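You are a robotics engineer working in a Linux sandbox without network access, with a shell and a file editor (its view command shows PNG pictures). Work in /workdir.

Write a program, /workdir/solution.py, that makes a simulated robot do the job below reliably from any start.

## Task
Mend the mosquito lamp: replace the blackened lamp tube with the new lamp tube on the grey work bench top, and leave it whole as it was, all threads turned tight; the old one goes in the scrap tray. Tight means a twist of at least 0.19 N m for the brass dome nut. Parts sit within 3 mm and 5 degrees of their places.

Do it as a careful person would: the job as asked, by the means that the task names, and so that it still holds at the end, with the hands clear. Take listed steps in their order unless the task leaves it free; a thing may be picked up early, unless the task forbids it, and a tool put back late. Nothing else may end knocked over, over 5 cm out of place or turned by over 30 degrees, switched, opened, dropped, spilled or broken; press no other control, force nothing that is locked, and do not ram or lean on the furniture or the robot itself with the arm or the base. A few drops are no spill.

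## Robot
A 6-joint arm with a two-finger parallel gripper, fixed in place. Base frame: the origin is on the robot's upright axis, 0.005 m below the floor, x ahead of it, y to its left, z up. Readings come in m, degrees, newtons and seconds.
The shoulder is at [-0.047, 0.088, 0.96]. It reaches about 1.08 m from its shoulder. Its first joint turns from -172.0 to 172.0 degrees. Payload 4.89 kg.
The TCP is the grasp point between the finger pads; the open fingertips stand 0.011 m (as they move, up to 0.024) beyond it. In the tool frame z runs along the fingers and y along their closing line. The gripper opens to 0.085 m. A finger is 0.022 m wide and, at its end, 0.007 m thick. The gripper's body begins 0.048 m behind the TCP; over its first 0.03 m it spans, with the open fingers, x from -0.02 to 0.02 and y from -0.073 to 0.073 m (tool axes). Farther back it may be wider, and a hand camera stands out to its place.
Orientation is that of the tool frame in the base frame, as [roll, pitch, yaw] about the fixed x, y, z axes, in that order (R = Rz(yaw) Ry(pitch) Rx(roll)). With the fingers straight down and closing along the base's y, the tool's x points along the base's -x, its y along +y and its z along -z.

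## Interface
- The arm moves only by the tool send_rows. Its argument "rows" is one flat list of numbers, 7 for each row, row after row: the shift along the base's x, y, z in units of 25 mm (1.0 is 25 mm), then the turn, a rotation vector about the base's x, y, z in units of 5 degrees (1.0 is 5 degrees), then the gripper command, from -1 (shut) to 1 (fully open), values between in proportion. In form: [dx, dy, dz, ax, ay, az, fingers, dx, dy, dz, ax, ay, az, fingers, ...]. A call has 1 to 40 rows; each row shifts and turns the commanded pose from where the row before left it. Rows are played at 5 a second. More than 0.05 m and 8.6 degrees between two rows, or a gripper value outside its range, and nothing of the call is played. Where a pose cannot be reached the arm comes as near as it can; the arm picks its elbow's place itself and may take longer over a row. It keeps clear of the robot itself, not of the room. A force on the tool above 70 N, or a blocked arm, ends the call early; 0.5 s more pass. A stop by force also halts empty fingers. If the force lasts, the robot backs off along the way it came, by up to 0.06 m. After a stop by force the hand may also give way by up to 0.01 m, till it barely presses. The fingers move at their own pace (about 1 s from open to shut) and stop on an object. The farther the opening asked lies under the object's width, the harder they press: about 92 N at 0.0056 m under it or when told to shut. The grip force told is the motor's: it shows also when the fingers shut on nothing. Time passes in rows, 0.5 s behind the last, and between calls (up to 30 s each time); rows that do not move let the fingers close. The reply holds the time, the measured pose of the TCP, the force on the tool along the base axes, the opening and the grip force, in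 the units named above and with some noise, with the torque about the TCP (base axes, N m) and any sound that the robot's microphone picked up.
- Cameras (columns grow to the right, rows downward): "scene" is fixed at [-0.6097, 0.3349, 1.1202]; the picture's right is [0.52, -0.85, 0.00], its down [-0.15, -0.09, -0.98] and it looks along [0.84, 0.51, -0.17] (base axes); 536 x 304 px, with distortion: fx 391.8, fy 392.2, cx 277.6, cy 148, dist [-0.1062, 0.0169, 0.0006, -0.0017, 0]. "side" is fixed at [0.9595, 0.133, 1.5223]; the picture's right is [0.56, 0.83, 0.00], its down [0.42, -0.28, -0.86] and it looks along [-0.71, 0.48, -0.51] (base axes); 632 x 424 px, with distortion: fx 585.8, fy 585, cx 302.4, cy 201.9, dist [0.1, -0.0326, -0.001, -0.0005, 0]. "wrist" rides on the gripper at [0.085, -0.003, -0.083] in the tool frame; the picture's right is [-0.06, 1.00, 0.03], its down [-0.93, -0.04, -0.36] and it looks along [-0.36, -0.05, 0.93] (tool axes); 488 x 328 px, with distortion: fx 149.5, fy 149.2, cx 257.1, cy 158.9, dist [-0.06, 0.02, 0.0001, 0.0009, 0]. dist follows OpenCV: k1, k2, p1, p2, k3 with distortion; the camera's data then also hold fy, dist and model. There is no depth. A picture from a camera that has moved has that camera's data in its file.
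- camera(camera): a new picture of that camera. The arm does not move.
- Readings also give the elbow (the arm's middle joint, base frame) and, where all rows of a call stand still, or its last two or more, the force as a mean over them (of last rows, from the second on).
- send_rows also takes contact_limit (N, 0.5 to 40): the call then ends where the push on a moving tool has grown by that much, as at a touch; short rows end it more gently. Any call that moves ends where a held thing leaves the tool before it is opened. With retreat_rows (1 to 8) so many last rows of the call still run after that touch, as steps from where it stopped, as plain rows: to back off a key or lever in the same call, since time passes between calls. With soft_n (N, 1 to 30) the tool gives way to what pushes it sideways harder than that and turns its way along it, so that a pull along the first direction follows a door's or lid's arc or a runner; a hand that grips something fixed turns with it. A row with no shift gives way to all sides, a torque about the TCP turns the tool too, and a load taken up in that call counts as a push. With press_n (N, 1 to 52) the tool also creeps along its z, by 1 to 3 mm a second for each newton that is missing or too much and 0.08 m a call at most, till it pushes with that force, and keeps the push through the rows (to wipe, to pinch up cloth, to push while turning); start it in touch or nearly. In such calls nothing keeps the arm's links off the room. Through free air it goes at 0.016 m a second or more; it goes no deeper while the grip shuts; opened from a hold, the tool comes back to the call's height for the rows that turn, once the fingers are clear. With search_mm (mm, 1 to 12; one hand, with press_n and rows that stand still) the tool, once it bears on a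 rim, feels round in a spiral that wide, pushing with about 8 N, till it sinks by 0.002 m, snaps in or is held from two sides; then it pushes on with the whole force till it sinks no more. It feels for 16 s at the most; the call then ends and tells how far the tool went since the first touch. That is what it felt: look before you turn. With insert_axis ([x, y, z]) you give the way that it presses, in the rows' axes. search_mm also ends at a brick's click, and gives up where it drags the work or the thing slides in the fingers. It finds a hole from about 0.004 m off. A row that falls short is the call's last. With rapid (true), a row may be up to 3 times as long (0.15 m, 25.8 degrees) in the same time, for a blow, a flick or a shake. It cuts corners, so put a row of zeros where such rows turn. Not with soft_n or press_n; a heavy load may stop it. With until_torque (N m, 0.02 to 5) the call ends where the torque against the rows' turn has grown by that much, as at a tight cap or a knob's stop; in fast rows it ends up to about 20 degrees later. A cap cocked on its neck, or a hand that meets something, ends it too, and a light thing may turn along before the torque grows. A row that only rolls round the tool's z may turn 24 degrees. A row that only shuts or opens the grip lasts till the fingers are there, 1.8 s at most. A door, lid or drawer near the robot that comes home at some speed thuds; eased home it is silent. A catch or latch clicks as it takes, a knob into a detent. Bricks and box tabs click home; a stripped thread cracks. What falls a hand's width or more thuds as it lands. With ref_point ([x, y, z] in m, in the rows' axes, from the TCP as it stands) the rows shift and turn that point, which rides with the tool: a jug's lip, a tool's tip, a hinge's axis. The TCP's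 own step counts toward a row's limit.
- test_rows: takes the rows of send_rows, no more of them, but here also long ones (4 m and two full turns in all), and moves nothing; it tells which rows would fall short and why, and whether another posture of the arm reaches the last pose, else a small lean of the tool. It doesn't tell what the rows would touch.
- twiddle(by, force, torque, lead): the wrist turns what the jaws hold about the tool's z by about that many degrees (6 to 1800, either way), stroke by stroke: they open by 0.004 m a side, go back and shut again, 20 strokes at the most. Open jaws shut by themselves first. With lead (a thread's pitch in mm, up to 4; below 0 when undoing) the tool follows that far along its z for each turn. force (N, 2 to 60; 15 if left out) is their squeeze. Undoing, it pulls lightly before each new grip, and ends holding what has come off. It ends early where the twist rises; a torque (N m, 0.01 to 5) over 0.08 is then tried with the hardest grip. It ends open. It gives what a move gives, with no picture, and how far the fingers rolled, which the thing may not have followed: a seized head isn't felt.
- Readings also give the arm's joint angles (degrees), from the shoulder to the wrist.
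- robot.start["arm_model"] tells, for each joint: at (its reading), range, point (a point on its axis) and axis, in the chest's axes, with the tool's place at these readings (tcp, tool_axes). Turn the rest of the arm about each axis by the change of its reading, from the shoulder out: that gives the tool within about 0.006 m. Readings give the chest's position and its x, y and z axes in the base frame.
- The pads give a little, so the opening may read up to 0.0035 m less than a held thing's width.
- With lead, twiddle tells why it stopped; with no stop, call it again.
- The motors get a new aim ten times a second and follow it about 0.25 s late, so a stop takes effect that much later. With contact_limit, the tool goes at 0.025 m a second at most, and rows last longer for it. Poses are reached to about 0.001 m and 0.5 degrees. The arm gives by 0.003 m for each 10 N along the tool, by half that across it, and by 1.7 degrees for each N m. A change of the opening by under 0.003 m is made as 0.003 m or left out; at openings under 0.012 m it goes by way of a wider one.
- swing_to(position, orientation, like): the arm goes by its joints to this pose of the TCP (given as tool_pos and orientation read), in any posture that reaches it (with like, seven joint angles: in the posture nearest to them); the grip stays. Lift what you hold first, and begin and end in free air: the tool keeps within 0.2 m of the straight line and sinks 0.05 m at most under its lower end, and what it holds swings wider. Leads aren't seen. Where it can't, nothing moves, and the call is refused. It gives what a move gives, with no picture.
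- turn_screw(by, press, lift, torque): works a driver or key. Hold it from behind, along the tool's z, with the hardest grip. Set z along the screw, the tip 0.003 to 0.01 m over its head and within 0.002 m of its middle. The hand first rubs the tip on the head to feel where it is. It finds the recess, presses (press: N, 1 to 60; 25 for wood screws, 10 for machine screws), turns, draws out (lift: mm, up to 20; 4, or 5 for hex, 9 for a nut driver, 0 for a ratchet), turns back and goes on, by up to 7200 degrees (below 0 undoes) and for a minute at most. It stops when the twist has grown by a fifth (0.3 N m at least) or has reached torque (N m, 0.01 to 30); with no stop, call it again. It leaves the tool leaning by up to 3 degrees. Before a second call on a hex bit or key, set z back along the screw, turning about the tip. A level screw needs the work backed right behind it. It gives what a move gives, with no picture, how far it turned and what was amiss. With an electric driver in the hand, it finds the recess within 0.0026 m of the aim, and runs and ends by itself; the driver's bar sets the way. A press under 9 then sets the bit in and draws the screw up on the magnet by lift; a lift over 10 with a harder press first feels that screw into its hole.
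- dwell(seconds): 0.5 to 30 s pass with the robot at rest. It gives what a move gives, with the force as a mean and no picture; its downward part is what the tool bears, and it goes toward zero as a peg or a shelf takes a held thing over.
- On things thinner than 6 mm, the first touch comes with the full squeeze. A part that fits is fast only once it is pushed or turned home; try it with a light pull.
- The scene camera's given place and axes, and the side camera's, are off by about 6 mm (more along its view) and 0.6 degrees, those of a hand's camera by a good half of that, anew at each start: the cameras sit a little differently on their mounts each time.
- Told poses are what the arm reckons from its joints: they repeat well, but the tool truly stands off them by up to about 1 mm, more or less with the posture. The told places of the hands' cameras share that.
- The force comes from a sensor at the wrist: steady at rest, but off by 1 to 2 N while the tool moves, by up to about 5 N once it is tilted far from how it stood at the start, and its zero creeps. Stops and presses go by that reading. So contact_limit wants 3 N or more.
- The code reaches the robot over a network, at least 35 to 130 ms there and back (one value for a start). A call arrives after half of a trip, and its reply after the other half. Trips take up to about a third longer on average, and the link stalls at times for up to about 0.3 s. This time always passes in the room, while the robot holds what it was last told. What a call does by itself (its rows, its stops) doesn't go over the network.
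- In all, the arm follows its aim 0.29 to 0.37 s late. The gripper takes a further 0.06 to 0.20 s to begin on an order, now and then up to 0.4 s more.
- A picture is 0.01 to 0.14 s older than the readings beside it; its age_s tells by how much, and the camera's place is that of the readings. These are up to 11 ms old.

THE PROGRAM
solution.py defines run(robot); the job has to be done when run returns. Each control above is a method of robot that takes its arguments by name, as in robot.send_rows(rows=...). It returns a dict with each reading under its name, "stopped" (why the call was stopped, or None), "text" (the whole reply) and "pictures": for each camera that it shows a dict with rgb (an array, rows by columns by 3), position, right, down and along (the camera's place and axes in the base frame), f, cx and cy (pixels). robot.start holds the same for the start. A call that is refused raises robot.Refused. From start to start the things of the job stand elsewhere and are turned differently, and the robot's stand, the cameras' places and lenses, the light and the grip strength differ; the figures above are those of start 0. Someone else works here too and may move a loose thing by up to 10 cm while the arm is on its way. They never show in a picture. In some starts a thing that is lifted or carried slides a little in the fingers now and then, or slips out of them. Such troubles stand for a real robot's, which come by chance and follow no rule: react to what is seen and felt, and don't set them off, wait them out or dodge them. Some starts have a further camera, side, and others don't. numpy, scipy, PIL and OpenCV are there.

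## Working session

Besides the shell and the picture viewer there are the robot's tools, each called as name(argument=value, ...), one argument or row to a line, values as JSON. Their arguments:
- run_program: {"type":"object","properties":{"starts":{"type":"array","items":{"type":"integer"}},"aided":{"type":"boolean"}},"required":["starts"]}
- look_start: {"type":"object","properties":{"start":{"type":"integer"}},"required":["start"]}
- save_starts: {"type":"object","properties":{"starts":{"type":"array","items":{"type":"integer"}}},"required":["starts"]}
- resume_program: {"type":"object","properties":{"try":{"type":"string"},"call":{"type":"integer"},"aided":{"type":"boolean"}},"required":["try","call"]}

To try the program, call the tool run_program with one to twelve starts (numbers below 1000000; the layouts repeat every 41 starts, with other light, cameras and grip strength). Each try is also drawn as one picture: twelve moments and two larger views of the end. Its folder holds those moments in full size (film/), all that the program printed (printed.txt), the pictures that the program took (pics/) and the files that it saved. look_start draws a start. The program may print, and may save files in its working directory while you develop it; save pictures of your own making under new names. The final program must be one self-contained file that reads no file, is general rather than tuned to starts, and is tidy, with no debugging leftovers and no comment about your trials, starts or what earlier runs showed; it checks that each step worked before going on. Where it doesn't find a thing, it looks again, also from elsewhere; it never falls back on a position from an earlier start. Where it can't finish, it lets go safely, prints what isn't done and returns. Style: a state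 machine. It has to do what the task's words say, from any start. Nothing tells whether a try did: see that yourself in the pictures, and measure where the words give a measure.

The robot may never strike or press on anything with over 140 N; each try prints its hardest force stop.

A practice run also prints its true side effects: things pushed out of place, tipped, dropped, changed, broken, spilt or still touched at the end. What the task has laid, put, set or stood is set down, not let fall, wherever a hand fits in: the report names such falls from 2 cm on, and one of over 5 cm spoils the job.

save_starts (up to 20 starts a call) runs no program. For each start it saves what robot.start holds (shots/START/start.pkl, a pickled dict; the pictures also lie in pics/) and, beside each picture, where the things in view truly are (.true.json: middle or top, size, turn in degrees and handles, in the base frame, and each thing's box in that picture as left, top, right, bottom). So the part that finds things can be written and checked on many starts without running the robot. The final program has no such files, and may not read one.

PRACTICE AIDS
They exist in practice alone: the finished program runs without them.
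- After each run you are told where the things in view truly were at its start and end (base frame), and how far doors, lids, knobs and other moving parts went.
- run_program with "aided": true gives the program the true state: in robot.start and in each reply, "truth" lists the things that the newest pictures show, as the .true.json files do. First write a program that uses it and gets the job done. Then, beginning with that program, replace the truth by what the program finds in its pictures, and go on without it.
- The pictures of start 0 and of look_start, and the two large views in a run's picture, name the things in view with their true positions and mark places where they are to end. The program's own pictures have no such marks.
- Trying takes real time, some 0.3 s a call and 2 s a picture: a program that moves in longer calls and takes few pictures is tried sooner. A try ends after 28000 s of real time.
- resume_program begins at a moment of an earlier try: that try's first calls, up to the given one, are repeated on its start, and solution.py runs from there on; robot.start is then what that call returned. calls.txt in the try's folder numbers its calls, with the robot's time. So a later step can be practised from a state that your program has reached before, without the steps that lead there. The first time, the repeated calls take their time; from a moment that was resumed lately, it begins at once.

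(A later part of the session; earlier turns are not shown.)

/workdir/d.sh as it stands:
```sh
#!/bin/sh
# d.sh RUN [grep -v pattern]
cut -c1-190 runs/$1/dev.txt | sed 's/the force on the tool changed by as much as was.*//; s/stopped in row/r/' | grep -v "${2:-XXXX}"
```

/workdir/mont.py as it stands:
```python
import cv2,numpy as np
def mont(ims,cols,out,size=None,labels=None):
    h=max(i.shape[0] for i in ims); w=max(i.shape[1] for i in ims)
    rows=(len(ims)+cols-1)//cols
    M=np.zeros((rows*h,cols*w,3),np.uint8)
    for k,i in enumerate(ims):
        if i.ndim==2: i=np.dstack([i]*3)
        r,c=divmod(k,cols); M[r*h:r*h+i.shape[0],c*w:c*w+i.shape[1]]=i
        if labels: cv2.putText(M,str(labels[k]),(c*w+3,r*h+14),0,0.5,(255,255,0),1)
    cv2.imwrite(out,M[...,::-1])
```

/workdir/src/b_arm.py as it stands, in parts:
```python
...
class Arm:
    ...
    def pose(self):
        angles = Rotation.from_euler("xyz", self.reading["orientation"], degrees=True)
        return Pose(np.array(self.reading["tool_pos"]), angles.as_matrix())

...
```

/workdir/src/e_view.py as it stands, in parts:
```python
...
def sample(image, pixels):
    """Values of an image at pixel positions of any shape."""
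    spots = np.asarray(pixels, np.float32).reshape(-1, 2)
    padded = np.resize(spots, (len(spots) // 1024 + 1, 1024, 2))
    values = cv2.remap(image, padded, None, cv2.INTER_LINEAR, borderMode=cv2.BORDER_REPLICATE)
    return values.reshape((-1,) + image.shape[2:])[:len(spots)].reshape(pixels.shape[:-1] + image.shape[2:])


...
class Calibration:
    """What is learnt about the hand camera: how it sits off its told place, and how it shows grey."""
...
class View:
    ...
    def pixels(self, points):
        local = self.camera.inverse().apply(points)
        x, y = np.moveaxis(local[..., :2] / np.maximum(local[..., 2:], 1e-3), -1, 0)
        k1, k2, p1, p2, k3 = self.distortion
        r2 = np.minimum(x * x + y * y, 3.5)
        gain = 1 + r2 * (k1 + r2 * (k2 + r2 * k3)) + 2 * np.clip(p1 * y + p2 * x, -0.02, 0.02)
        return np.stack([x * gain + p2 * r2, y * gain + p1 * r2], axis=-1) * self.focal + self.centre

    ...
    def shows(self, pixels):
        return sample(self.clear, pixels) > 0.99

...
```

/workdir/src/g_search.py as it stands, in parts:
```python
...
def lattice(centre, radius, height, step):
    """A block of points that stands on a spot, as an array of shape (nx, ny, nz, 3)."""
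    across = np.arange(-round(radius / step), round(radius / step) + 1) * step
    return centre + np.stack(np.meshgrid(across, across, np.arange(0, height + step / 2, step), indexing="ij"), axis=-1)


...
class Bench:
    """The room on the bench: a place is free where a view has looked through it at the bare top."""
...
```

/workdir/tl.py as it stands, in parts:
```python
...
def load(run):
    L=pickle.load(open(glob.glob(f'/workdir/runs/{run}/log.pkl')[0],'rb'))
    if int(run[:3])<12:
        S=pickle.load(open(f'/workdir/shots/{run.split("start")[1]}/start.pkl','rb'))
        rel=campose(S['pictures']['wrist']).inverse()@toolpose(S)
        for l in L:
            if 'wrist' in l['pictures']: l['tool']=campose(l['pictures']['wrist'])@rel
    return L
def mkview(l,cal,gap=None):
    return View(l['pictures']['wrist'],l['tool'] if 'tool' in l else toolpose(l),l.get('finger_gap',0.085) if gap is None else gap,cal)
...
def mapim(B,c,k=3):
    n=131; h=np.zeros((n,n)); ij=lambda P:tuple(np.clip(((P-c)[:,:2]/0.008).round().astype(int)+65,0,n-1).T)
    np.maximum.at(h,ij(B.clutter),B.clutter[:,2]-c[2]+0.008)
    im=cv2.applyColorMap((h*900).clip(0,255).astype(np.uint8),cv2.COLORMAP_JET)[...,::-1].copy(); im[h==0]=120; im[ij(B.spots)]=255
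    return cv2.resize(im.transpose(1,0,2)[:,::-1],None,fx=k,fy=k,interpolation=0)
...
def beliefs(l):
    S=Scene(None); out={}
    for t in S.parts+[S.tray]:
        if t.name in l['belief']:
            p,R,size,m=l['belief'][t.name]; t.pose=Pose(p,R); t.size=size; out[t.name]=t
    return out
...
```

run_program(
  starts=[1,3,9,14,16,17,19,5,10,13],
  aided=true,
)

```text
start 1: the program ran to its end; ended at 884 s after 411 calls; force stops 0; side effects: none; picture: runs/015_start1/film.png
truly, at the start (base frame, m): mosquito lamp base middle [0.534, 0.682, 0.821], turned -69.0 degrees; lamp tube middle [0.507, 0.872, 0.79], turned 71.0 degrees; lamp tube middle [0.526, 0.703, 0.809], turned -69.0 degrees; lamp cage middle [0.534, 0.682, 0.816], turned -69.0 degrees; lamp roof middle [0.534, 0.682, 0.876], turned -69.0 degrees; brass dome nut middle [0.534, 0.682, 0.899], turned 63.0 degrees; blackened lamp tube middle [0.542, 0.661, 0.809], turned -69.0 degrees; scrap tray top [0.753, 0.599, 0.747], turned -38.0 degrees
truly, at the end (base frame, m): mosquito lamp base middle [0.534, 0.682, 0.821], turned -69.0 degrees; lamp tube middle [0.543, 0.661, 0.809], turned 111.0 degrees; lamp tube middle [0.526, 0.703, 0.809], turned -69.0 degrees; lamp cage middle [0.535, 0.682, 0.816], turned -69.0 degrees; lamp roof middle [0.535, 0.682, 0.876], turned -69.0 degrees; brass dome nut middle [0.534, 0.682, 0.897], turned 174.0 degrees; blackened lamp tube middle [0.748, 0.6, 0.754], turned -38.0 degrees; scrap tray top [0.756, 0.597, 0.747], turned -38.0 degrees; tennis ball middle [0.335, 0.781, 0.78], turned -18.0 degrees; brown lost property dish middle [0.335, 0.781, 0.755], turned -18.0 degrees; scrap tray middle [0.756, 0.597, 0.757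], turned -38.0 degrees; lamp leaflet middle [0.735, 0.936, 0.868], turned -33.0 degrees; thumb nut middle [0.254, 0.863, 0.754], turned -64.0 degrees; yellow pump head middle [0.293, 0.925, 0.753], turned -83.0 degrees; pink pump middle [0.372, 1.019, 0.803], turned -41.0 degrees; yellow pump middle [0.332, 1.053, 0.803], turned -41.0 degrees

start 3: the program ran to its end; ended at 891 s after 426 calls; force stops 0; side effects: none; picture: runs/015_start3/film.png
truly, at the start (base frame, m): mosquito lamp base middle [0.476, 0.749, 0.819], turned -74.0 degrees; lamp tube middle [0.279, 0.852, 0.787], turned 78.0 degrees; lamp tube middle [0.469, 0.771, 0.806], turned -74.0 degrees; lamp cage middle [0.476, 0.749, 0.813], turned -74.0 degrees; lamp roof middle [0.476, 0.749, 0.875], turned -74.0 degrees; brass dome nut middle [0.476, 0.749, 0.899], turned 86.0 degrees; blackened lamp tube middle [0.482, 0.727, 0.806], turned -74.0 degrees; scrap tray top [0.626, 0.629, 0.742], turned -37.0 degrees
truly, at the end (base frame, m): mosquito lamp base middle [0.476, 0.749, 0.819], turned -74.0 degrees; lamp tube middle [0.483, 0.728, 0.806], turned 106.0 degrees; lamp tube middle [0.47, 0.771, 0.806], turned -74.0 degrees; lamp cage middle [0.477, 0.749, 0.813], turned -74.0 degrees; lamp roof middle [0.476, 0.749, 0.875], turned -74.0 degrees; brass dome nut middle [0.476, 0.749, 0.897], turned -65.0 degrees; blackened lamp tube middle [0.629, 0.625, 0.749], turned -36.0 degrees; scrap tray top [0.626, 0.629, 0.742], turned -37.0 degrees; scrap tray middle [0.626, 0.629, 0.752], turned -37.0 degrees; lamp leaflet middle [0.609, 0.987, 0.861], turned -44.0 degrees; tennis ball middle [0.16, 0.762, 0.775], turned 28.0 degrees; brown lost property dish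 middle [0.16, 0.762, 0.751], turned 28.0 degrees; pink pump middle [0.185, 0.987, 0.796], turned -32.0 degrees; yellow pump head middle [0.145, 0.915, 0.748], turned -78.0 degrees; yellow pump middle [0.142, 1.014, 0.796], turned -32.0 degrees

start 9: the program ran to its end; ended at 919 s after 418 calls; force stops 0; side effects: none; picture: runs/015_start9/film.png
truly, at the start (base frame, m): mosquito lamp base middle [0.107, 0.641, 0.813], turned -16.0 degrees; lamp tube middle [-0.061, 0.845, 0.783], turned -162.0 degrees; lamp tube middle [0.087, 0.647, 0.802], turned -16.0 degrees; lamp cage middle [0.107, 0.641, 0.808], turned -16.0 degrees; lamp roof middle [0.107, 0.641, 0.866], turned -16.0 degrees; brass dome nut middle [0.107, 0.641, 0.887], turned -16.0 degrees; blackened lamp tube middle [0.128, 0.635, 0.802], turned -16.0 degrees; scrap tray top [0.103, 0.775, 0.741], turned -9.0 degrees
truly, at the end (base frame, m): mosquito lamp base middle [0.107, 0.641, 0.813], turned -16.0 degrees; lamp tube middle [0.128, 0.635, 0.802], turned -16.0 degrees; lamp tube middle [0.087, 0.647, 0.802], turned -16.0 degrees; lamp cage middle [0.107, 0.641, 0.808], turned -17.0 degrees; lamp roof middle [0.107, 0.641, 0.866], turned -17.0 degrees; brass dome nut middle [0.107, 0.641, 0.887], turned 108.0 degrees; blackened lamp tube middle [0.109, 0.772, 0.747], turned 172.0 degrees; scrap tray top [0.1, 0.776, 0.741], turned -9.0 degrees; scrap tray middle [0.1, 0.776, 0.75], turned -9.0 degrees; tennis ball middle [-0.21, 0.62, 0.773], turned -16.0 degrees; brown lost property dish middle [-0.21, 0.62, 0.749], turned -16.0 degrees; yellow pump head middle [-0.204, 0.754, 0.747], turned -15.0 degrees; lamp leaflet middle [0.111, 1.018, 0.872], turned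 4.0 degrees

start 14: the program ran to its end; ended at 880 s after 419 calls; force stops 0; side effects: none; picture: runs/015_start14/film.png
truly, at the start (base frame, m): mosquito lamp base middle [0.219, 0.775, 0.82], turned -7.0 degrees; lamp tube middle [0.085, 0.817, 0.788], turned 58.0 degrees; lamp tube middle [0.196, 0.778, 0.808], turned -7.0 degrees; lamp cage middle [0.219, 0.775, 0.815], turned -7.0 degrees; lamp roof middle [0.219, 0.775, 0.877], turned -7.0 degrees; brass dome nut middle [0.219, 0.775, 0.901], turned -58.0 degrees; blackened lamp tube middle [0.241, 0.772, 0.808], turned -7.0 degrees; scrap tray top [0.224, 0.629, 0.743], turned 114.0 degrees; tennis ball middle [-0.082, 0.656, 0.776], turned -58.0 degrees; thumb nut middle [-0.223, 0.715, 0.75], turned -19.0 degrees; brown lost property dish middle [-0.082, 0.656, 0.752], turned -58.0 degrees; yellow pump head middle [-0.176, 0.742, 0.75], turned 3.0 degrees; thumb nut middle [-0.371, 0.735, 0.75], turned 11.0 degrees; teal pump head middle [-0.234, 0.789, 0.75], turned 7.0 degrees
truly, at the end (base frame, m): mosquito lamp base middle [0.219, 0.775, 0.82], turned -7.0 degrees; lamp tube middle [0.241, 0.772, 0.808], turned 173.0 degrees; lamp tube middle [0.196, 0.778, 0.808], turned -7.0 degrees; lamp cage middle [0.219, 0.776, 0.815], turned -7.0 degrees; lamp roof middle [0.219, 0.776, 0.877], turned -8.0 degrees; brass dome nut middle [0.219, 0.775, 0.899], turned 19.0 degrees; blackened lamp tube middle [0.224, 0.633, 0.75], turned -65.0 degrees; scrap tray top [0.224, 0.629, 0.743], turned 114.0 degrees; scrap tray middle [0.224, 0.629, 0.752], turned 114.0 degrees; lamp leaflet middle [0.222, 1.045, 0.882], turned -19.0 degrees; tennis ball middle [-0.082,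 0.656, 0.776], turned -58.0 degrees; brown lost property dish middle [-0.082, 0.656, 0.752], turned -58.0 degrees; pink pump middle [-0.177, 0.9, 0.803], turned -11.0 degrees; yellow pump head middle [-0.176, 0.742, 0.75], turned 3.0 degrees

start 16: the program ran to its end; ended at 1081 s after 512 calls; force stops 0; side effects: none; picture: runs/015_start16/film.png
truly, at the start (base frame, m): mosquito lamp base middle [0.111, 0.664, 0.824], turned -51.0 degrees; lamp tube middle [-0.067, 0.873, 0.792], turned 23.0 degrees; lamp tube middle [0.097, 0.682, 0.812], turned -51.0 degrees; lamp cage middle [0.111, 0.664, 0.819], turned -51.0 degrees; lamp roof middle [0.111, 0.664, 0.88], turned -51.0 degrees; brass dome nut middle [0.111, 0.664, 0.904], turned 158.0 degrees; blackened lamp tube middle [0.125, 0.647, 0.812], turned -51.0 degrees; scrap tray top [0.338, 0.704, 0.748], turned -1.0 degrees
truly, at the end (base frame, m): mosquito lamp base middle [0.111, 0.664, 0.824], turned -51.0 degrees; lamp tube middle [0.126, 0.647, 0.812], turned -52.0 degrees; lamp tube middle [0.097, 0.682, 0.812], turned -51.0 degrees; lamp cage middle [0.111, 0.665, 0.819], turned -52.0 degrees; lamp roof middle [0.111, 0.665, 0.88], turned -51.0 degrees; brass dome nut middle [0.111, 0.664, 0.902], turned 83.0 degrees; blackened lamp tube middle [0.342, 0.703, 0.755], turned -1.0 degrees; scrap tray top [0.338, 0.704, 0.748], turned -1.0 degrees; tennis ball middle [-0.115, 0.678, 0.781], turned 12.0 degrees; brown lost property dish middle [-0.115, 0.678, 0.757], turned 12.0 degrees; scrap tray middle [0.338, 0.704, 0.758], turned -1.0 degrees; lamp leaflet middle [0.167, 1.041, 0.875], turned -18.0 degrees; yellow pump head middle [-0.198, 0.827, 0.754],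 turned -58.0 degrees; pink pump middle [-0.203, 0.894, 0.801], turned -12.0 degrees; teal pump head middle [-0.243, 0.767, 0.754], turned -42.0 degrees; thumb nut middle [-0.276, 0.672, 0.755], turned -66.0 degrees
scrap_old_tube: the scrap tray is not where it was
scrap_old_tube: the scrap tray is not where it was
fit_roof: the roof is not where it was

start 17: the program ran to its end; ended at 342 s after 166 calls; force stops 0; side effects: none; picture: runs/015_start17/film.png
truly, at the start (base frame, m): mosquito lamp base middle [0.534, 0.579, 0.827], turned -38.0 degrees; lamp tube middle [0.511, 0.765, 0.795], turned 41.0 degrees; lamp tube middle [0.516, 0.593, 0.814], turned -38.0 degrees; lamp cage middle [0.534, 0.579, 0.821], turned -38.0 degrees; lamp roof middle [0.534, 0.579, 0.881], turned -38.0 degrees; brass dome nut middle [0.534, 0.579, 0.903], turned -38.0 degrees; blackened lamp tube middle [0.551, 0.565, 0.814], turned -38.0 degrees; scrap tray top [0.675, 0.652, 0.751], turned -128.0 degrees
truly, at the end (base frame, m): mosquito lamp base middle [0.534, 0.579, 0.827], turned -38.0 degrees; lamp tube middle [0.511, 0.765, 0.795], turned 41.0 degrees; lamp tube middle [0.516, 0.593, 0.814], turned -38.0 degrees; lamp cage middle [0.534, 0.579, 0.821], turned -38.0 degrees; lamp roof middle [0.534, 0.579, 0.881], turned -38.0 degrees; brass dome nut middle [0.39, 0.636, 0.758], turned 180.0 degrees; blackened lamp tube middle [0.551, 0.565, 0.814], turned -38.0 degrees; scrap tray top [0.675, 0.652, 0.751], turned -128.0 degrees; scrap tray middle [0.675, 0.652, 0.761], turned -128.0 degrees; tennis ball middle [0.298, 0.736, 0.784], turned 0.0 degrees; brown lost property dish middle [0.298, 0.736, 0.76], turned 0.0 degrees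; lamp leaflet middle [0.687, 0.914, 0.875], turned -33.0 degrees
remove_roof: there is no room for the roof
remove_roof: there is no room for the roof
remove_roof: there is no room for the roof
remove_roof: there is no room for the roof
remove_roof: there is no room for the roof
remove_roof: there is no room for the roof
Not done: blackened tube in the scrap tray; new tube fitted; lamp built up and nut tight

start 19: the program ran to its end; ended at 953 s after 452 calls; force stops 0; side effects: none; picture: runs/015_start19/film.png
truly, at the start (base frame, m): mosquito lamp base middle [0.321, 0.548, 0.824], turned -23.0 degrees; lamp tube middle [0.43, 0.529, 0.792], turned -149.0 degrees; lamp tube middle [0.301, 0.557, 0.812], turned -23.0 degrees; lamp cage middle [0.321, 0.548, 0.819], turned -23.0 degrees; lamp roof middle [0.321, 0.548, 0.88], turned -23.0 degrees; brass dome nut middle [0.321, 0.548, 0.903], turned -104.0 degrees; blackened lamp tube middle [0.342, 0.539, 0.812], turned -23.0 degrees; scrap tray top [0.538, 0.623, 0.748], turned -28.0 degrees
truly, at the end (base frame, m): mosquito lamp base middle [0.322, 0.548, 0.824], turned -23.0 degrees; lamp tube middle [0.343, 0.539, 0.812], turned -24.0 degrees; lamp tube middle [0.301, 0.557, 0.812], turned -23.0 degrees; lamp cage middle [0.321, 0.548, 0.819], turned -23.0 degrees; lamp roof middle [0.322, 0.549, 0.88], turned -23.0 degrees; brass dome nut middle [0.322, 0.548, 0.902], turned 56.0 degrees; blackened lamp tube middle [0.535, 0.627, 0.755], turned 153.0 degrees; scrap tray top [0.538, 0.623, 0.748], turned -28.0 degrees; scrap tray middle [0.538, 0.623, 0.757], turned -28.0 degrees; lamp leaflet middle [0.491, 0.858, 0.874], turned -33.0 degrees; tennis ball middle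 [0.072, 0.78, 0.781], turned -56.0 degrees; brown lost property dish middle [0.072, 0.78, 0.757], turned -56.0 degrees

start 5: the program ran to its end; ended at 924 s after 426 calls; force stops 0; side effects: none; picture: runs/015_start5/film.png
truly, at the start (base frame, m): mosquito lamp base middle [0.415, 0.675, 0.819], turned -19.0 degrees; lamp tube middle [0.323, 0.791, 0.787], turned -130.0 degrees; lamp tube middle [0.394, 0.682, 0.806], turned -19.0 degrees; lamp cage middle [0.415, 0.675, 0.813], turned -19.0 degrees; lamp roof middle [0.415, 0.675, 0.874], turned -19.0 degrees; brass dome nut middle [0.415, 0.675, 0.896], turned -19.0 degrees; blackened lamp tube middle [0.436, 0.667, 0.806], turned -19.0 degrees; scrap tray top [0.581, 0.564, 0.743], turned -51.0 degrees; scrap tray middle [0.581, 0.564, 0.754], turned -51.0 degrees
truly, at the end (base frame, m): mosquito lamp base middle [0.415, 0.675, 0.819], turned -19.0 degrees; lamp tube middle [0.437, 0.668, 0.806], turned -19.0 degrees; lamp tube middle [0.394, 0.682, 0.806], turned -19.0 degrees; lamp cage middle [0.415, 0.676, 0.813], turned -19.0 degrees; lamp roof middle [0.414, 0.675, 0.874], turned -19.0 degrees; brass dome nut middle [0.415, 0.675, 0.896], turned 40.0 degrees; blackened lamp tube middle [0.586, 0.557, 0.75], turned 128.0 degrees; scrap tray top [0.581, 0.564, 0.743], turned -51.0 degrees; lamp leaflet middle [0.542, 0.896, 0.867], turned -51.0 degrees; scrap tray middle [0.581, 0.564, 0.754], turned -51.0 degrees; tennis ball middle [0.166, 0.769, 0.776], turned -14.0 degrees; brown lost property dish middle [0.166, 0.769, 0.751], turned -14.0 degrees; yellow pump head middle [0.178, 0.863, 0.749], turned -60.0 degrees; pink pump middle [0.184, 0.966, 0.798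], turned -37.0 degrees; thumb nut middle [0.048, 0.813, 0.749], turned -31.0 degrees; yellow pump middle [0.143, 0.997, 0.798], turned -37.0 degrees

start 10: the program ran to its end; ended at 866 s after 416 calls; force stops 0; side effects: none; picture: runs/015_start10/film.png
truly, at the start (base frame, m): mosquito lamp base middle [0.03, 0.697, 0.809], turned 22.0 degrees; lamp tube middle [-0.302, 0.758, 0.779], turned 106.0 degrees; lamp tube middle [0.01, 0.689, 0.797], turned 22.0 degrees; lamp cage middle [0.03, 0.697, 0.804], turned 22.0 degrees; lamp roof middle [0.03, 0.697, 0.861], turned 22.0 degrees; brass dome nut middle [0.03, 0.697, 0.882], turned -101.0 degrees; blackened lamp tube middle [0.05, 0.705, 0.797], turned 22.0 degrees; scrap tray top [0.176, 0.823, 0.737], turned -5.0 degrees; tennis ball middle [-0.216, 0.663, 0.77], turned -4.0 degrees; brown lost property dish middle [-0.216, 0.663, 0.746], turned -4.0 degrees; scrap tray middle [0.176, 0.823, 0.747], turned -5.0 degrees
truly, at the end (base frame, m): mosquito lamp base middle [0.03, 0.698, 0.809], turned 21.0 degrees; lamp tube middle [0.049, 0.706, 0.797], turned -160.0 degrees; lamp tube middle [0.01, 0.691, 0.797], turned 21.0 degrees; lamp cage middle [0.029, 0.698, 0.804], turned 21.0 degrees; lamp roof middle [0.029, 0.698, 0.861], turned 21.0 degrees; brass dome nut middle [0.03, 0.698, 0.882], turned -105.0 degrees; blackened lamp tube middle [0.172, 0.821, 0.744], turned 175.0 degrees; scrap tray top [0.185, 0.822, 0.737], turned -5.0 degrees; scrap tray middle [0.185, 0.822, 0.747], turned -5.0 degrees; tennis ball middle [-0.216, 0.663, 0.77], turned -4.0 degrees; brown lost property dish middle [-0.216, 0.663, 0.746], turned -4.0 degrees; lamp leaflet middle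 [0.024, 1.057, 0.874], turned 6.0 degrees; yellow pump head middle [-0.358, 0.786, 0.743], turned 28.0 degrees

start 13: the program ran to its end; ended at 1129 s after 536 calls; force stops 0; side effects: none; picture: runs/015_start13/film.png
truly, at the start (base frame, m): mosquito lamp base middle [0.45, 0.499, 0.814], turned -50.0 degrees; lamp tube middle [0.333, 0.607, 0.781], turned -35.0 degrees; lamp tube middle [0.436, 0.516, 0.801], turned -50.0 degrees; lamp cage middle [0.45, 0.499, 0.808], turned -50.0 degrees; lamp roof middle [0.45, 0.499, 0.87], turned -50.0 degrees; brass dome nut middle [0.45, 0.499, 0.892], turned -50.0 degrees; blackened lamp tube middle [0.465, 0.481, 0.801], turned -50.0 degrees; scrap tray top [0.453, 0.687, 0.736], turned 122.0 degrees
truly, at the end (base frame, m): mosquito lamp base middle [0.451, 0.499, 0.814], turned -50.0 degrees; lamp tube middle [0.465, 0.481, 0.801], turned 130.0 degrees; lamp tube middle [0.436, 0.516, 0.801], turned -50.0 degrees; lamp cage middle [0.45, 0.499, 0.808], turned -50.0 degrees; lamp roof middle [0.45, 0.499, 0.87], turned -50.0 degrees; brass dome nut middle [0.451, 0.499, 0.892], turned 121.0 degrees; blackened lamp tube middle [0.449, 0.69, 0.744], turned -58.0 degrees; scrap tray top [0.453, 0.687, 0.736], turned 122.0 degrees; scrap tray middle [0.453, 0.687, 0.747], turned 122.0 degrees
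fit_new_tube: the lamp is not where it was
fit_roof: the roof did not go into its seat
```

```bash
cd /workdir && python st.py '015_*' m; cat tl.py | head -60; cat ov.py
```

```text
015_start1 new_tube[3] T=0.33
015_start3 cage[2] T=0.27
015_start5 roof[2] T=0.30
015_start9  T=0.28
015_start10  T=0.50
015_start13 new_tube[0,2] recover[0,0] roof[16,1] T=0.31
015_start14 new_tube[2] T=0.32
015_start16 scrap_old_tube[0,0,0] recover[0,0,0] new_tube[2] cage[10] roof[0,1] nut[4] slid:tube[0.0,0.0,0.0] slid:tube[0.0,-0.0,0.0] slid:cage[-0.8,-0.3,7.4] T=0.30
   moved lamp roof 67 fit_roof [-0.027  0.045  0.   ]
015_start17 recover[0,0,0,0,0] 
015_start19 new_tube[5] slid:cage[-0.5,0.0,8.0] T=0.32
import pickle,glob,time,sys
from mont import mont
for f in sorted(glob.glob('/workdir/src/*.py')): exec(compile(open(f).read(),f,'exec'))
np.set_printoptions(precision=3,suppress=True,linewidth=170)
def toolpose(l): return Pose(np.array(l['tool_pos']),Rotation.from_euler('xyz',l['orientation'],degrees=True).as_matrix())
def campose(p): return Pose(np.array(p['position']),Rotation.from_matrix(np.column_stack([p['right'],p['down'],p['along']])).as_matrix())
def load(run):
    L=pickle.load(open(glob.glob(f'/workdir/runs/{run}/log.pkl')[0],'rb'))
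    if int(run[:3])<12:
        S=pickle.load(open(f'/workdir/shots/{run.split("start")[1]}/start.pkl','rb'))
        rel=campose(S['pictures']['wrist']).inverse()@toolpose(S)
        for l in L:
            if 'wrist' in l['pictures']: l['tool']=campose(l['pictures']['wrist'])@rel
    return L
def mkview(l,cal,gap=None):
    return View(l['pictures']['wrist'],l['tool'] if 'tool' in l else toolpose(l),l.get('finger_gap',0.085) if gap is None else gap,cal)
WHOLE_LAMP=[Solid(so.corners+h*UP) for S,h in ((BASE,0),(CAGE,BASE_TOP),(ROOF,ROOF_SEAT),(NUT,NUT_SEAT)) for so in S]
SH={'mosquito lamp base':(BASE,'green'),'lamp cage':(CAGE,'dark'),'lamp roof':(ROOF,'green'),'brass dome nut':(NUT,'brass'),'lamp tube':(TUBE,'violet'),'blackened lamp tube':(TUBE,'violet'),'scrap tray':(TRAY,'red')}
def truths(L):
    out=[]
    for l in L:
        for t in l['truth']:
            if t['name'] in SH and 'centre' in t and not any(o['name']==t['name'] and np.linalg.norm(np.array(o['centre'])-t['centre'])<0.003 for o in out): out.append(t)
    return out
def tthing(t,s=1.0):
    return Thing(t['name'],*SH[t['name']],upright([*t['centre'][:2],t['foot_top_z'][0]],t['yaw']),np.ones(3)*s)
def draw(v,things,k=3,crop=None,col=(255,255,0)):
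    im=cv2.resize(v.rgb.astype(np.uint8),None,fx=k,fy=k,interpolation=cv2.INTER_CUBIC)
    eye=v.camera.p
    for th in things:
        for so in th.solids:
            P,_,w=so.edges(th.to_own(eye)); P=th.to_world(P)
            if not len(P): continue
            h=np.any([o.hides(eye,P,-0.0004) for o in things],axis=0)
            for u in v.pixels(P[~h]):
                if np.abs(u).max()<2000: cv2.circle(im,tuple(((u+0.5)*k-0.5).round().astype(int).tolist()),1 if k>2 else 0,col,-1)
    if crop is not None:
        c=np.clip((v.pixels(crop[0])+0.5)*k,0,np.array(im.shape[1::-1])-1)
        im=cv2.getRectSubPix(im,(int(crop[1]*k),int(crop[2]*k)),tuple(c.round().tolist()))
    return im
def calibrated(s):
    L=load(f'007_start{s}'); cal=Calibration(); V=[mkview(l,cal) for l in L]; T=truths(L)
    m,p,yaw,sc=pickle.load(open('/workdir/cal.pkl','rb'))[s]
    b=[t for t in T if t['name']=='mosquito lamp base'][0]
    dz=b['foot_top_z'][0]-p[2]; cal.mount=m.copy(); cal.mount[:3]+=V[5].told.R.T@(dz*UP)
    lamp=Thing('lamp',WHOLE_LAMP,'green',upright(p+dz*UP,yaw),np.ones(3)*(sc+0.003))
    tube=tthing([t for t in T if t['name']=='lamp tube' and span(np.array(t['centre'])-p)>0.06][0],sc+0.006)
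    tr=[t for l in L for t in l['truth'] if t['name']=='scrap tray' and 'top' in t][0]
    tray=Thing('tray',TRAY,'red',upright(flat(tr['top'])+lamp.pose.p[2]*UP,tr['yaw']),np.array([(tr['size'][0]+0.01)/0.13,(tr['size'][1]+0.01)/0.089,1]))
    return V,cal,lamp,tube,tray
def mapim(B,c,k=3):
    n=131; h=np.zeros((n,n)); ij=lambda P:tuple(np.clip(((P-c)[:,:2]/0.008).round().astype(int)+65,0,n-1).T)
    np.maximum.at(h,ij(B.clutter),B.clutter[:,2]-c[2]+0.008)
    im=cv2.applyColorMap((h*900).clip(0,255).astype(np.uint8),cv2.COLORMAP_JET)[...,::-1].copy(); im[h==0]=120; im[ij(B.spots)]=255
    return cv2.resize(im.transpose(1,0,2)[:,::-1],None,fx=k,fy=k,interpolation=0)
NAMES={'lamp base':'mosquito lamp base','cage':'lamp cage','roof':'lamp roof','dome nut':'brass dome nut','new tube':'lamp tube','sound tube':'lamp tube','blackened tube':'blackened lamp tube','scrap tray':'scrap tray'}
def view(l): return mkview(l,Calibration(l['mount'].copy(),l['grey'].copy()))
def beliefs(l):
    S=Scene(None); out={}
    for t in S.parts+[S.tray]:
# ov.py "RUN:idx,idx RUN:idx" [thing|-] [w h k] [nodraw]
from tl import *
ims=[];lab=[]
name=sys.argv[2] if len(sys.argv)>2 else '-'
w,h,k=map(float,sys.argv[3:6]) if len(sys.argv)>5 else (100,100,4)
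for spec in sys.argv[1].split():
    run,idx=spec.split(':'); L=load(run)
    for i in eval('['+idx+']'):
        l=L[i]; v=view(l); B=beliefs(l)
        ims.append(draw(v,[] if len(sys.argv)>6 else list(B.values()),k,None if name=='-' else (B[name].middle,w,h),col=(0,255,255))); lab.append(run.split('start')[1]+':%d'%i)
mont(ims,max(1,min(len(ims),int(1650//ims[0].shape[1]))),'v/a.png',labels=lab)
```

View /workdir/runs/015_start17/film.png

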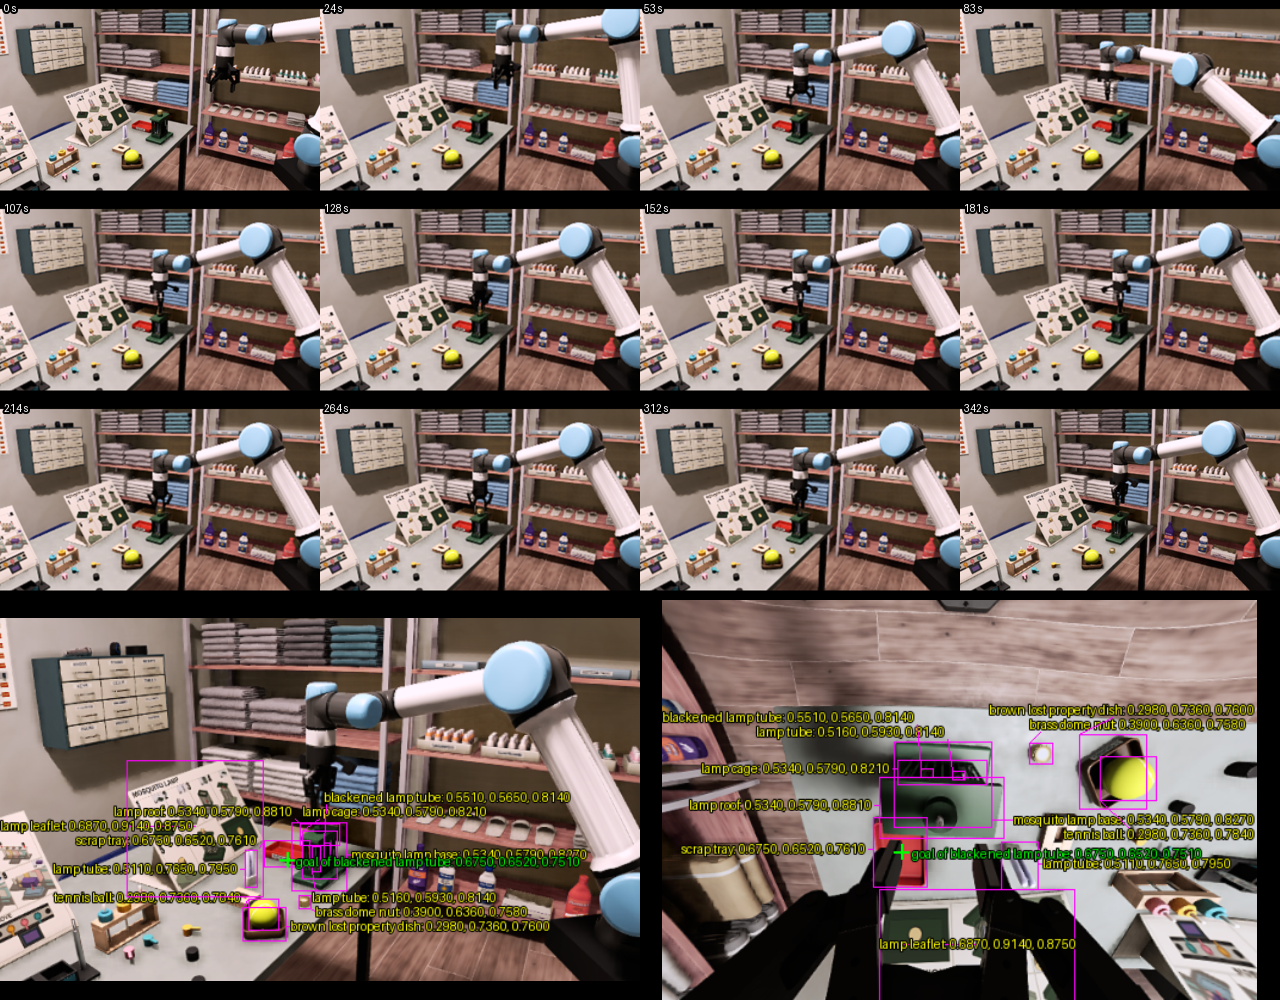

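```bash
cd /workdir && tail -n 22 tl.py; cat > t16.py <<'E'
from tl import *
ims=[];lab=[]
def survey(run):
    L=load(run)
    last=max(i for i,l in enumerate(L) if l['tag']=='survey_bench')
    l=L[last+1]; cal=Calibration(l['mount'].copy(),l['grey'].copy()); B=beliefs(l)
    idx=[i for i,x in enumerate(L) if x['tag']=='find_lamp']+[i for i,x in enumerate(L) if x['tag']=='measure_lamp'][:4]
    return L,[mkview(L[i],cal) for i in idx],B
def ortho(V,c,known,n=131,k=3):
    P=lattice(c,0.52,0,0.008/k)[:,:,0]; acc=[]
    for v in V:
        px=v.pixels(P); rgb=sample(v.rgb,px); rgb[~v.shows(px)]=np.nan; acc.append(rgb)
    im=np.nan_to_num(np.nanmedian(acc,axis=0)).astype(np.uint8)
    return cv2.resize(im.transpose(1,0,2)[:,::-1],(n*k,n*k))
if __name__=='__main__':
  import warnings; warnings.simplefilter('ignore')
  for run in sys.argv[1:]:
    L,V,B=survey(run); c=B['lamp base'].pose.p
    b=Bench(V,c,list(B.values()))
    ims+=[ortho(V,c,None),mapim(b,c)]; lab+=[run,'']
  mont(ims,4,'v/a.png',labels=lab)
E
python t16.py 015_start17 015_start1 015_start3 015_start14 015_start13 014_start15
```

```text
    dz=b['foot_top_z'][0]-p[2]; cal.mount=m.copy(); cal.mount[:3]+=V[5].told.R.T@(dz*UP)
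    lamp=Thing('lamp',WHOLE_LAMP,'green',upright(p+dz*UP,yaw),np.ones(3)*(sc+0.003))
    tube=tthing([t for t in T if t['name']=='lamp tube' and span(np.array(t['centre'])-p)>0.06][0],sc+0.006)
    tr=[t for l in L for t in l['truth'] if t['name']=='scrap tray' and 'top' in t][0]
    tray=Thing('tray',TRAY,'red',upright(flat(tr['top'])+lamp.pose.p[2]*UP,tr['yaw']),np.array([(tr['size'][0]+0.01)/0.13,(tr['size'][1]+0.01)/0.089,1]))
    return V,cal,lamp,tube,tray
def mapim(B,c,k=3):
    n=131; h=np.zeros((n,n)); ij=lambda P:tuple(np.clip(((P-c)[:,:2]/0.008).round().astype(int)+65,0,n-1).T)
    np.maximum.at(h,ij(B.clutter),B.clutter[:,2]-c[2]+0.008)
    im=cv2.applyColorMap((h*900).clip(0,255).astype(np.uint8),cv2.COLORMAP_JET)[...,::-1].copy(); im[h==0]=120; im[ij(B.spots)]=255
    return cv2.resize(im.transpose(1,0,2)[:,::-1],None,fx=k,fy=k,interpolation=0)
NAMES={'lamp base':'mosquito lamp base','cage':'lamp cage','roof':'lamp roof','dome nut':'brass dome nut','new tube':'lamp tube','sound tube':'lamp tube','blackened tube':'blackened lamp tube','scrap tray':'scrap tray'}
def view(l): return mkview(l,Calibration(l['mount'].copy(),l['grey'].copy()))
def beliefs(l):
    S=Scene(None); out={}
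    for t in S.parts+[S.tray]:
        if t.name in l['belief']:
            p,R,size,m=l['belief'][t.name]; t.pose=Pose(p,R); t.size=size; out[t.name]=t
    return out
def truth_of(l,th):
    T=[t for t in l.get('truth',[]) if t['name']==NAMES[th.name] and 'centre' in t]
    return min(T,key=lambda t:np.linalg.norm(np.array(t['centre'])-th.middle)) if T else None
```

View /workdir/v/a.png

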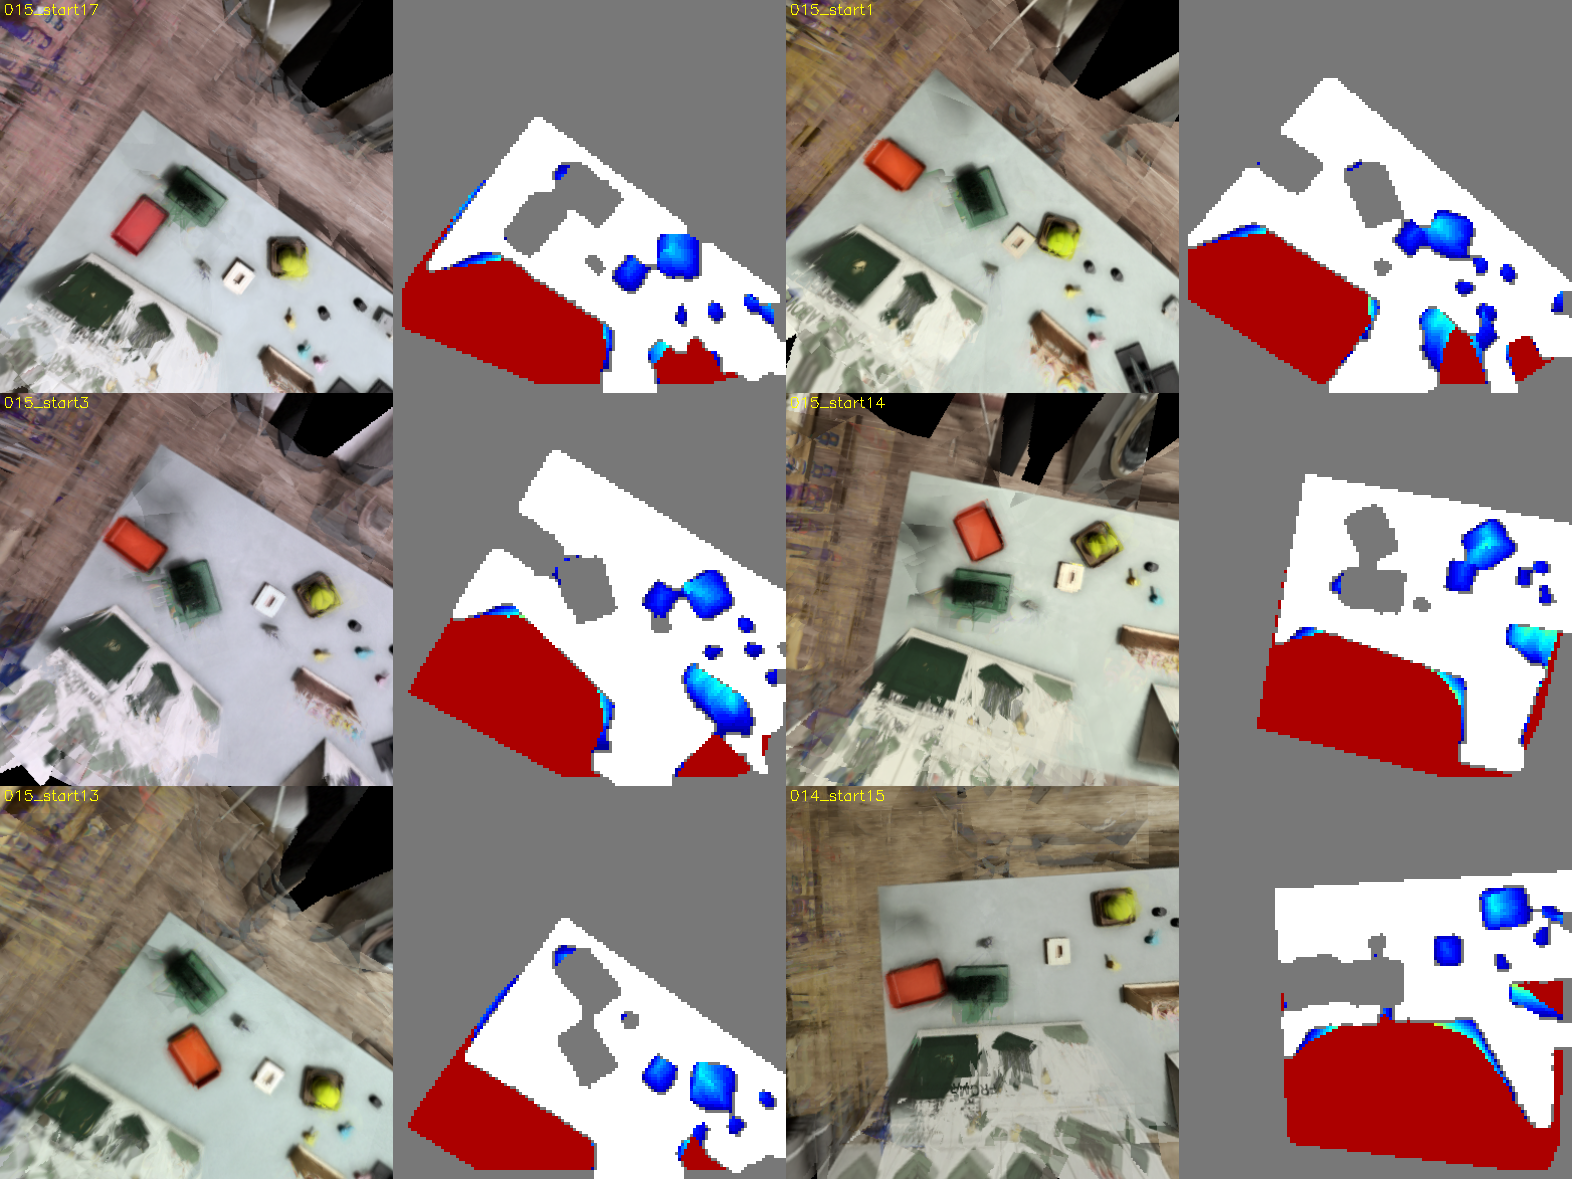

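```bash
cd /workdir && ./d.sh 015_start13 | sed -n '/STATE fit_new_tube/,$p' | cut -c1-190 | head -90
```

```text
 439.4 #194 STATE fit_new_tube
 447.0 #198   recognise new tube pic 35 2 0.54/0.78@0 0.43/0.57@6 0.40/0.00@158 0.39/0.66@4 ERR[-0.6 -0.1 -0.1] yaw 2.2 tilt 0.0/0
 454.6 #201   confirm new tube pic 36 0.61 0.61/0.94@0 d [0.5 -0.2] -0.7 ERR[-0.1 -0.3 -0.1] yaw 1.5 tilt 0.0/0
 466.8 #208   close new tube gap-w -0.1 21.5 [0.5  0.9  0.84] j6 88
 478.6 #212   study new tube pic 37 0.67 0.67 0.60 0.46 0.46 0.47 0.46 ERR[-0.1 0.9 0.1] yaw 0.7 tilt 0.2/0 
 478.6 #212   confirm lamp base pic 37 0.63 0.73/0.43@0 0.55/0.39@28 FAILED ERR[0.3 -0.4 -0.9] yaw -0.2 tilt 0.0/0
 478.6 #212 PRINT fit_new_tube: the lamp is not where it was
 478.6 #212 STATE recover
 484.5 #215   study new tube pic 38 0.51 0.50 0.43 0.42 0.31 0.22 0.21 ERR[0.2 0.9 -0.7] yaw -1.7 tilt 0.1/0 
 492.7 #217       stop r 23: 
 497.9 #217     touch True bottom 0.0
 502.4 #220   confirm new tube pic 39 0.51 0.51/0.85@0 0.37/0.53@9 d [-0.4 -0.2] 0.0 ERR[-0.9 -0.1 -0.1] yaw 0.4 tilt 0.0/0
 510.4 #224   recognise lamp base pic 41 2 0.73/0.42@0 0.40/0.60@34 0.34/0.42@35 0.31/0.49@28 ERR[-0.2 -0.1 -0.9] yaw -0.2 tilt 0.0/0
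 510.4 #224 STATE fit_new_tube
 518.2 #228   recognise new tube pic 43 2 0.51/0.76@0 0.35/0.65@1 0.34/0.00@126 0.28/0.62@2 ERR[-0.8 0.1 -0.1] yaw -0.4 tilt 0.0/0
 525.7 #231   confirm new tube pic 44 0.56 0.56/0.93@0 0.35/0.57@10 d [-0.0 -0.4] 0.6 ERR[-0.8 -0.3 -0.1] yaw 0.2 tilt 0.0/0
 535.3 #235   close new tube gap-w -0.1 22.5 [0.53 0.2  0.43] j6 3
 545.6 #239   study new tube pic 45 0.65 0.65 0.59 0.45 0.44 0.45 0.46 ERR[-0.4 0.1 0.2] yaw 0.5 tilt 0.2/0 
 545.6 #239   confirm lamp base pic 45 0.69 0.73/0.48@0 0.54/0.39@29 d [-0.9 2.0] -0.1 ERR[-1.1 2.0 -0.9] yaw -0.3 tilt 0.0/0
 553.2 #241   study new tube pic 46 0.57 0.42 0.41 0.37 0.41 0.41 0.34 ERR[0.3 -0.0 0.6] yaw -1.2 tilt 0.4/0 
 558.5 #246       stop r 6: 
 560.4 #246     touch True bottom 34.0 seat [0.2 0.8 13.5]
 563.5 #250       stop r 20: 
 568.1 #250     touch True bottom 20.1 seat [-0.3 -0.4 -0.4]
 572.3 #253   confirm new tube pic 47 0.54 0.55/0.81@0 d [-0.2 0.4] -0.1 ERR[-0.8 0.8 0.4] yaw -0.3 tilt 0.0/0
 572.3 #253 STATE fit_cage
 580.8 #257   recognise cage pic 49 2 0.61/0.74@0 0.43/0.55@24 0.40/0.49@22 0.40/0.46@24 ERR[-0.4 0.1 -0.6] yaw 0.4 tilt 0.0/0
 588.2 #260   confirm cage pic 50 0.62 0.62/0.79@0 0.37/0.42@20 d [0.4 0.6] -0.4 ERR[0.0 0.7 -0.6] yaw 0.0 tilt 0.0/0
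 602.0 #267   close cage gap-w -0.3 31.3 [1.15 0.57 0.85] j6 2
 613.9 #272   study cage pic 51 0.78 0.77 0.56 0.52 0.52 0.49 0.45 ERR[-0.1 -0.2 -0.8] yaw -0.2 tilt 0.1/0 
 613.9 #272   confirm lamp base pic 51 0.71 0.71/0.43@0 0.51/0.62@34 d [-0.3 0.4] -0.0 ERR[-0.6 0.4 -0.9] yaw -0.2 tilt 0.0/0
 621.5 #274   study cage pic 52 0.70 0.69 0.55 0.54 0.54 0.53 0.44 ERR[-0.4 0.3 -0.9] yaw -0.1 tilt 0.1/0 
 623.5 #276       stop r 18: 
 627.9 #276     touch True bottom 20.1 seat [0.3 -0.4 0.1]
 631.9 #279   confirm cage pic 53 0.57 0.57/0.93@0 0.41/0.85@18 d [-0.2 0.0] 0.8 ERR[-0.4 -0.0 -0.6] yaw 0.6 tilt 0.0/0
 631.9 #279 STATE fit_roof
 640.0 #283   recognise roof pic 55 2 0.69/1.00@0 0.43/0.83@152 0.35/0.74@28 0.34/0.75@22 ERR[-0.6 -0.6 -0.6] yaw 0.2 tilt 0.0/0
 650.8 #286   confirm roof pic 56 0.65 0.65/0.99@0 0.37/0.71@26 d [-0.1 0.3] 1.2 ERR[-0.7 -0.3 -0.6] yaw 1.4 tilt 0.0/0
 658.4 #290   close roof gap-w -0.1 29.8 [0.87 0.02 0.89] j6 9
 669.9 #295   study roof pic 57 0.65 0.65 0.65 0.26 0.26 0.26 0.27 ERR[-0.3 -0.4 -0.8] yaw 1.6 tilt 0.2/0 
 669.9 #295   confirm lamp base pic 57 0.67 0.67/0.53@0 0.45/0.57@32 d [0.8 0.5] 0.1 ERR[0.6 0.4 -0.9] yaw -0.1 tilt 0.0/0
 672.6 #297   study roof pic 58 0.69 0.69 0.69 0.25 0.32 0.33 0.33 ERR[-0.3 -0.3 -0.7] yaw 1.6 tilt 0.2/0 
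 674.5 #299       stop r 31: 
 681.3 #299     touch True bottom 131.9 seat [-0.6 0.1 5.2]
 684.4 #302       stop r 19: 
 688.8 #302     touch True bottom 143.9 seat [0.5 -0.2 17.2]
 692.6 #306       stop r 23: 
 697.9 #306     touch True bottom 139.8 seat [0.3 1.0 13.1]
 699.6 #308   study roof pic 59 0.68 0.68 0.68 0.25 0.27 0.24 0.21 ERR[-0.1 -0.4 -0.9] yaw 1.1 tilt 0.4/0 
 702.2 #311       stop r 7: 
 704.3 #311     touch True bottom 156.3 seat [-0.2 -0.6 29.6]
 709.7 #317       stop r 12: 
 712.7 #317     touch True bottom 151.2 seat [-1.3 0.2 24.5]
 718.3 #323       stop r 7: 
 720.6 #323     touch True bottom 156.3 seat [0.6 -0.3 29.6]
 721.5 #325   study roof pic 60 0.68 0.68 0.68 0.30 0.31 0.24 0.24 ERR[-0.4 -0.5 -0.4] yaw 1.1 tilt 0.3/0 
 726.3 #330       stop r 30: 
 733.0 #330     touch True bottom 131.9 seat [-0.8 0.9 5.2]
 739.4 #336       stop r 7: 
 741.4 #336     touch True bottom 156.9 seat [1.7 -0.8 30.2]
 746.8 #342       stop r 6: 
 748.7 #342     touch True bottom 156.9 seat [-0.1 -1.5 30.2]
 749.6 #344   study roof pic 61 0.65 0.65 0.65 0.33 0.35 0.26 0.25 ERR[-1.3 -0.0 -0.8] yaw 1.7 tilt 0.3/0 
 751.1 #346       stop r 7: 
 753.2 #346     touch True bottom 155.8 seat [0.6 0.4 29.1]
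 755.2 #349       stop r 8: 
 757.5 #349     touch True bottom 156.1 seat [-1.1 -0.6 29.4]
 759.5 #352       stop r 6: 
 761.4 #352     touch True bottom 156.8 seat [1.5 0.1 30.1]
 762.3 #354   study roof pic 62 0.66 0.67 0.67 0.28 0.30 0.30 0.25 ERR[-1.3 0.1 -0.9] yaw 1.4 tilt 0.3/0 
 767.2 #359       stop r 20: 
 771.8 #359     touch True bottom 143.9 seat [-0.4 1.2 17.2]
 774.4 #362       stop r 8: 
 776.6 #362     touch True bottom 156.2 seat [0.5 -0.9 29.5]
 782.0 #368       stop r 19: 
 786.6 #368     touch True bottom 144.1 seat [0.8 0.4 17.4]
 788.1 #370   study roof pic 63 0.66 0.66 0.66 0.30 0.32 0.27 0.24 ERR[-0.9 -0.0 -1.0] yaw 1.6 tilt 0.1/0 
 789.6 #372       stop r 7: 
 791.6 #372     touch True bottom 156.6 seat [-1.5 -1.5 29.9]
 792.5 #373 PRINT fit_roof: the roof did not go into its seat
 792.5 #373 STATE recover
 797.9 #376   study roof pic 64 0.65 0.65 0.65 0.18 0.16 0.15 0.20 ERR[-1.1 -0.3 -1.2] yaw 2.0 tilt 1.1/1 
 806.2 #378       stop r 22: 
 811.3 #378     touch True bottom 0.1
 816.5 #381   confirm roof pic 65 0.71 0.71/0.99@0 0.36/0.75@20 d [-0.2 -0.4] -1.0 ERR[-1.2 -0.8 -0.6] yaw 0.9 tilt 0.0/0
 825.0 #385   recognise lamp base pic 67 2 0.63/0.35@0 0.38/0.52@32 0.36/0.43@32 0.30/0.44@34 ERR[0.3 0.6 -0.9] yaw -0.3 tilt 0.0/0
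 825.0 #385 STATE fit_roof
 834.0 #389   recognise roof pic 69 2 0.69/1.00@0 0.44/0.83@152 0.37/0.76@18 0.36/0.75@25 ERR[-1.1 -0.2 -0.6] yaw 0.6 tilt 0.0/0
 844.3 #392   confirm roof pic 70 0.72 0.72/0.99@0 0.35/0.72@23 d [0.8 0.0] -0.2 ERR[-0.2 -0.2 -0.6] yaw 0.4 tilt 0.0/0
 856.1 #399   close roof gap-w -0.1 24.0 [0.76 0.08 0.56] j6 12
```

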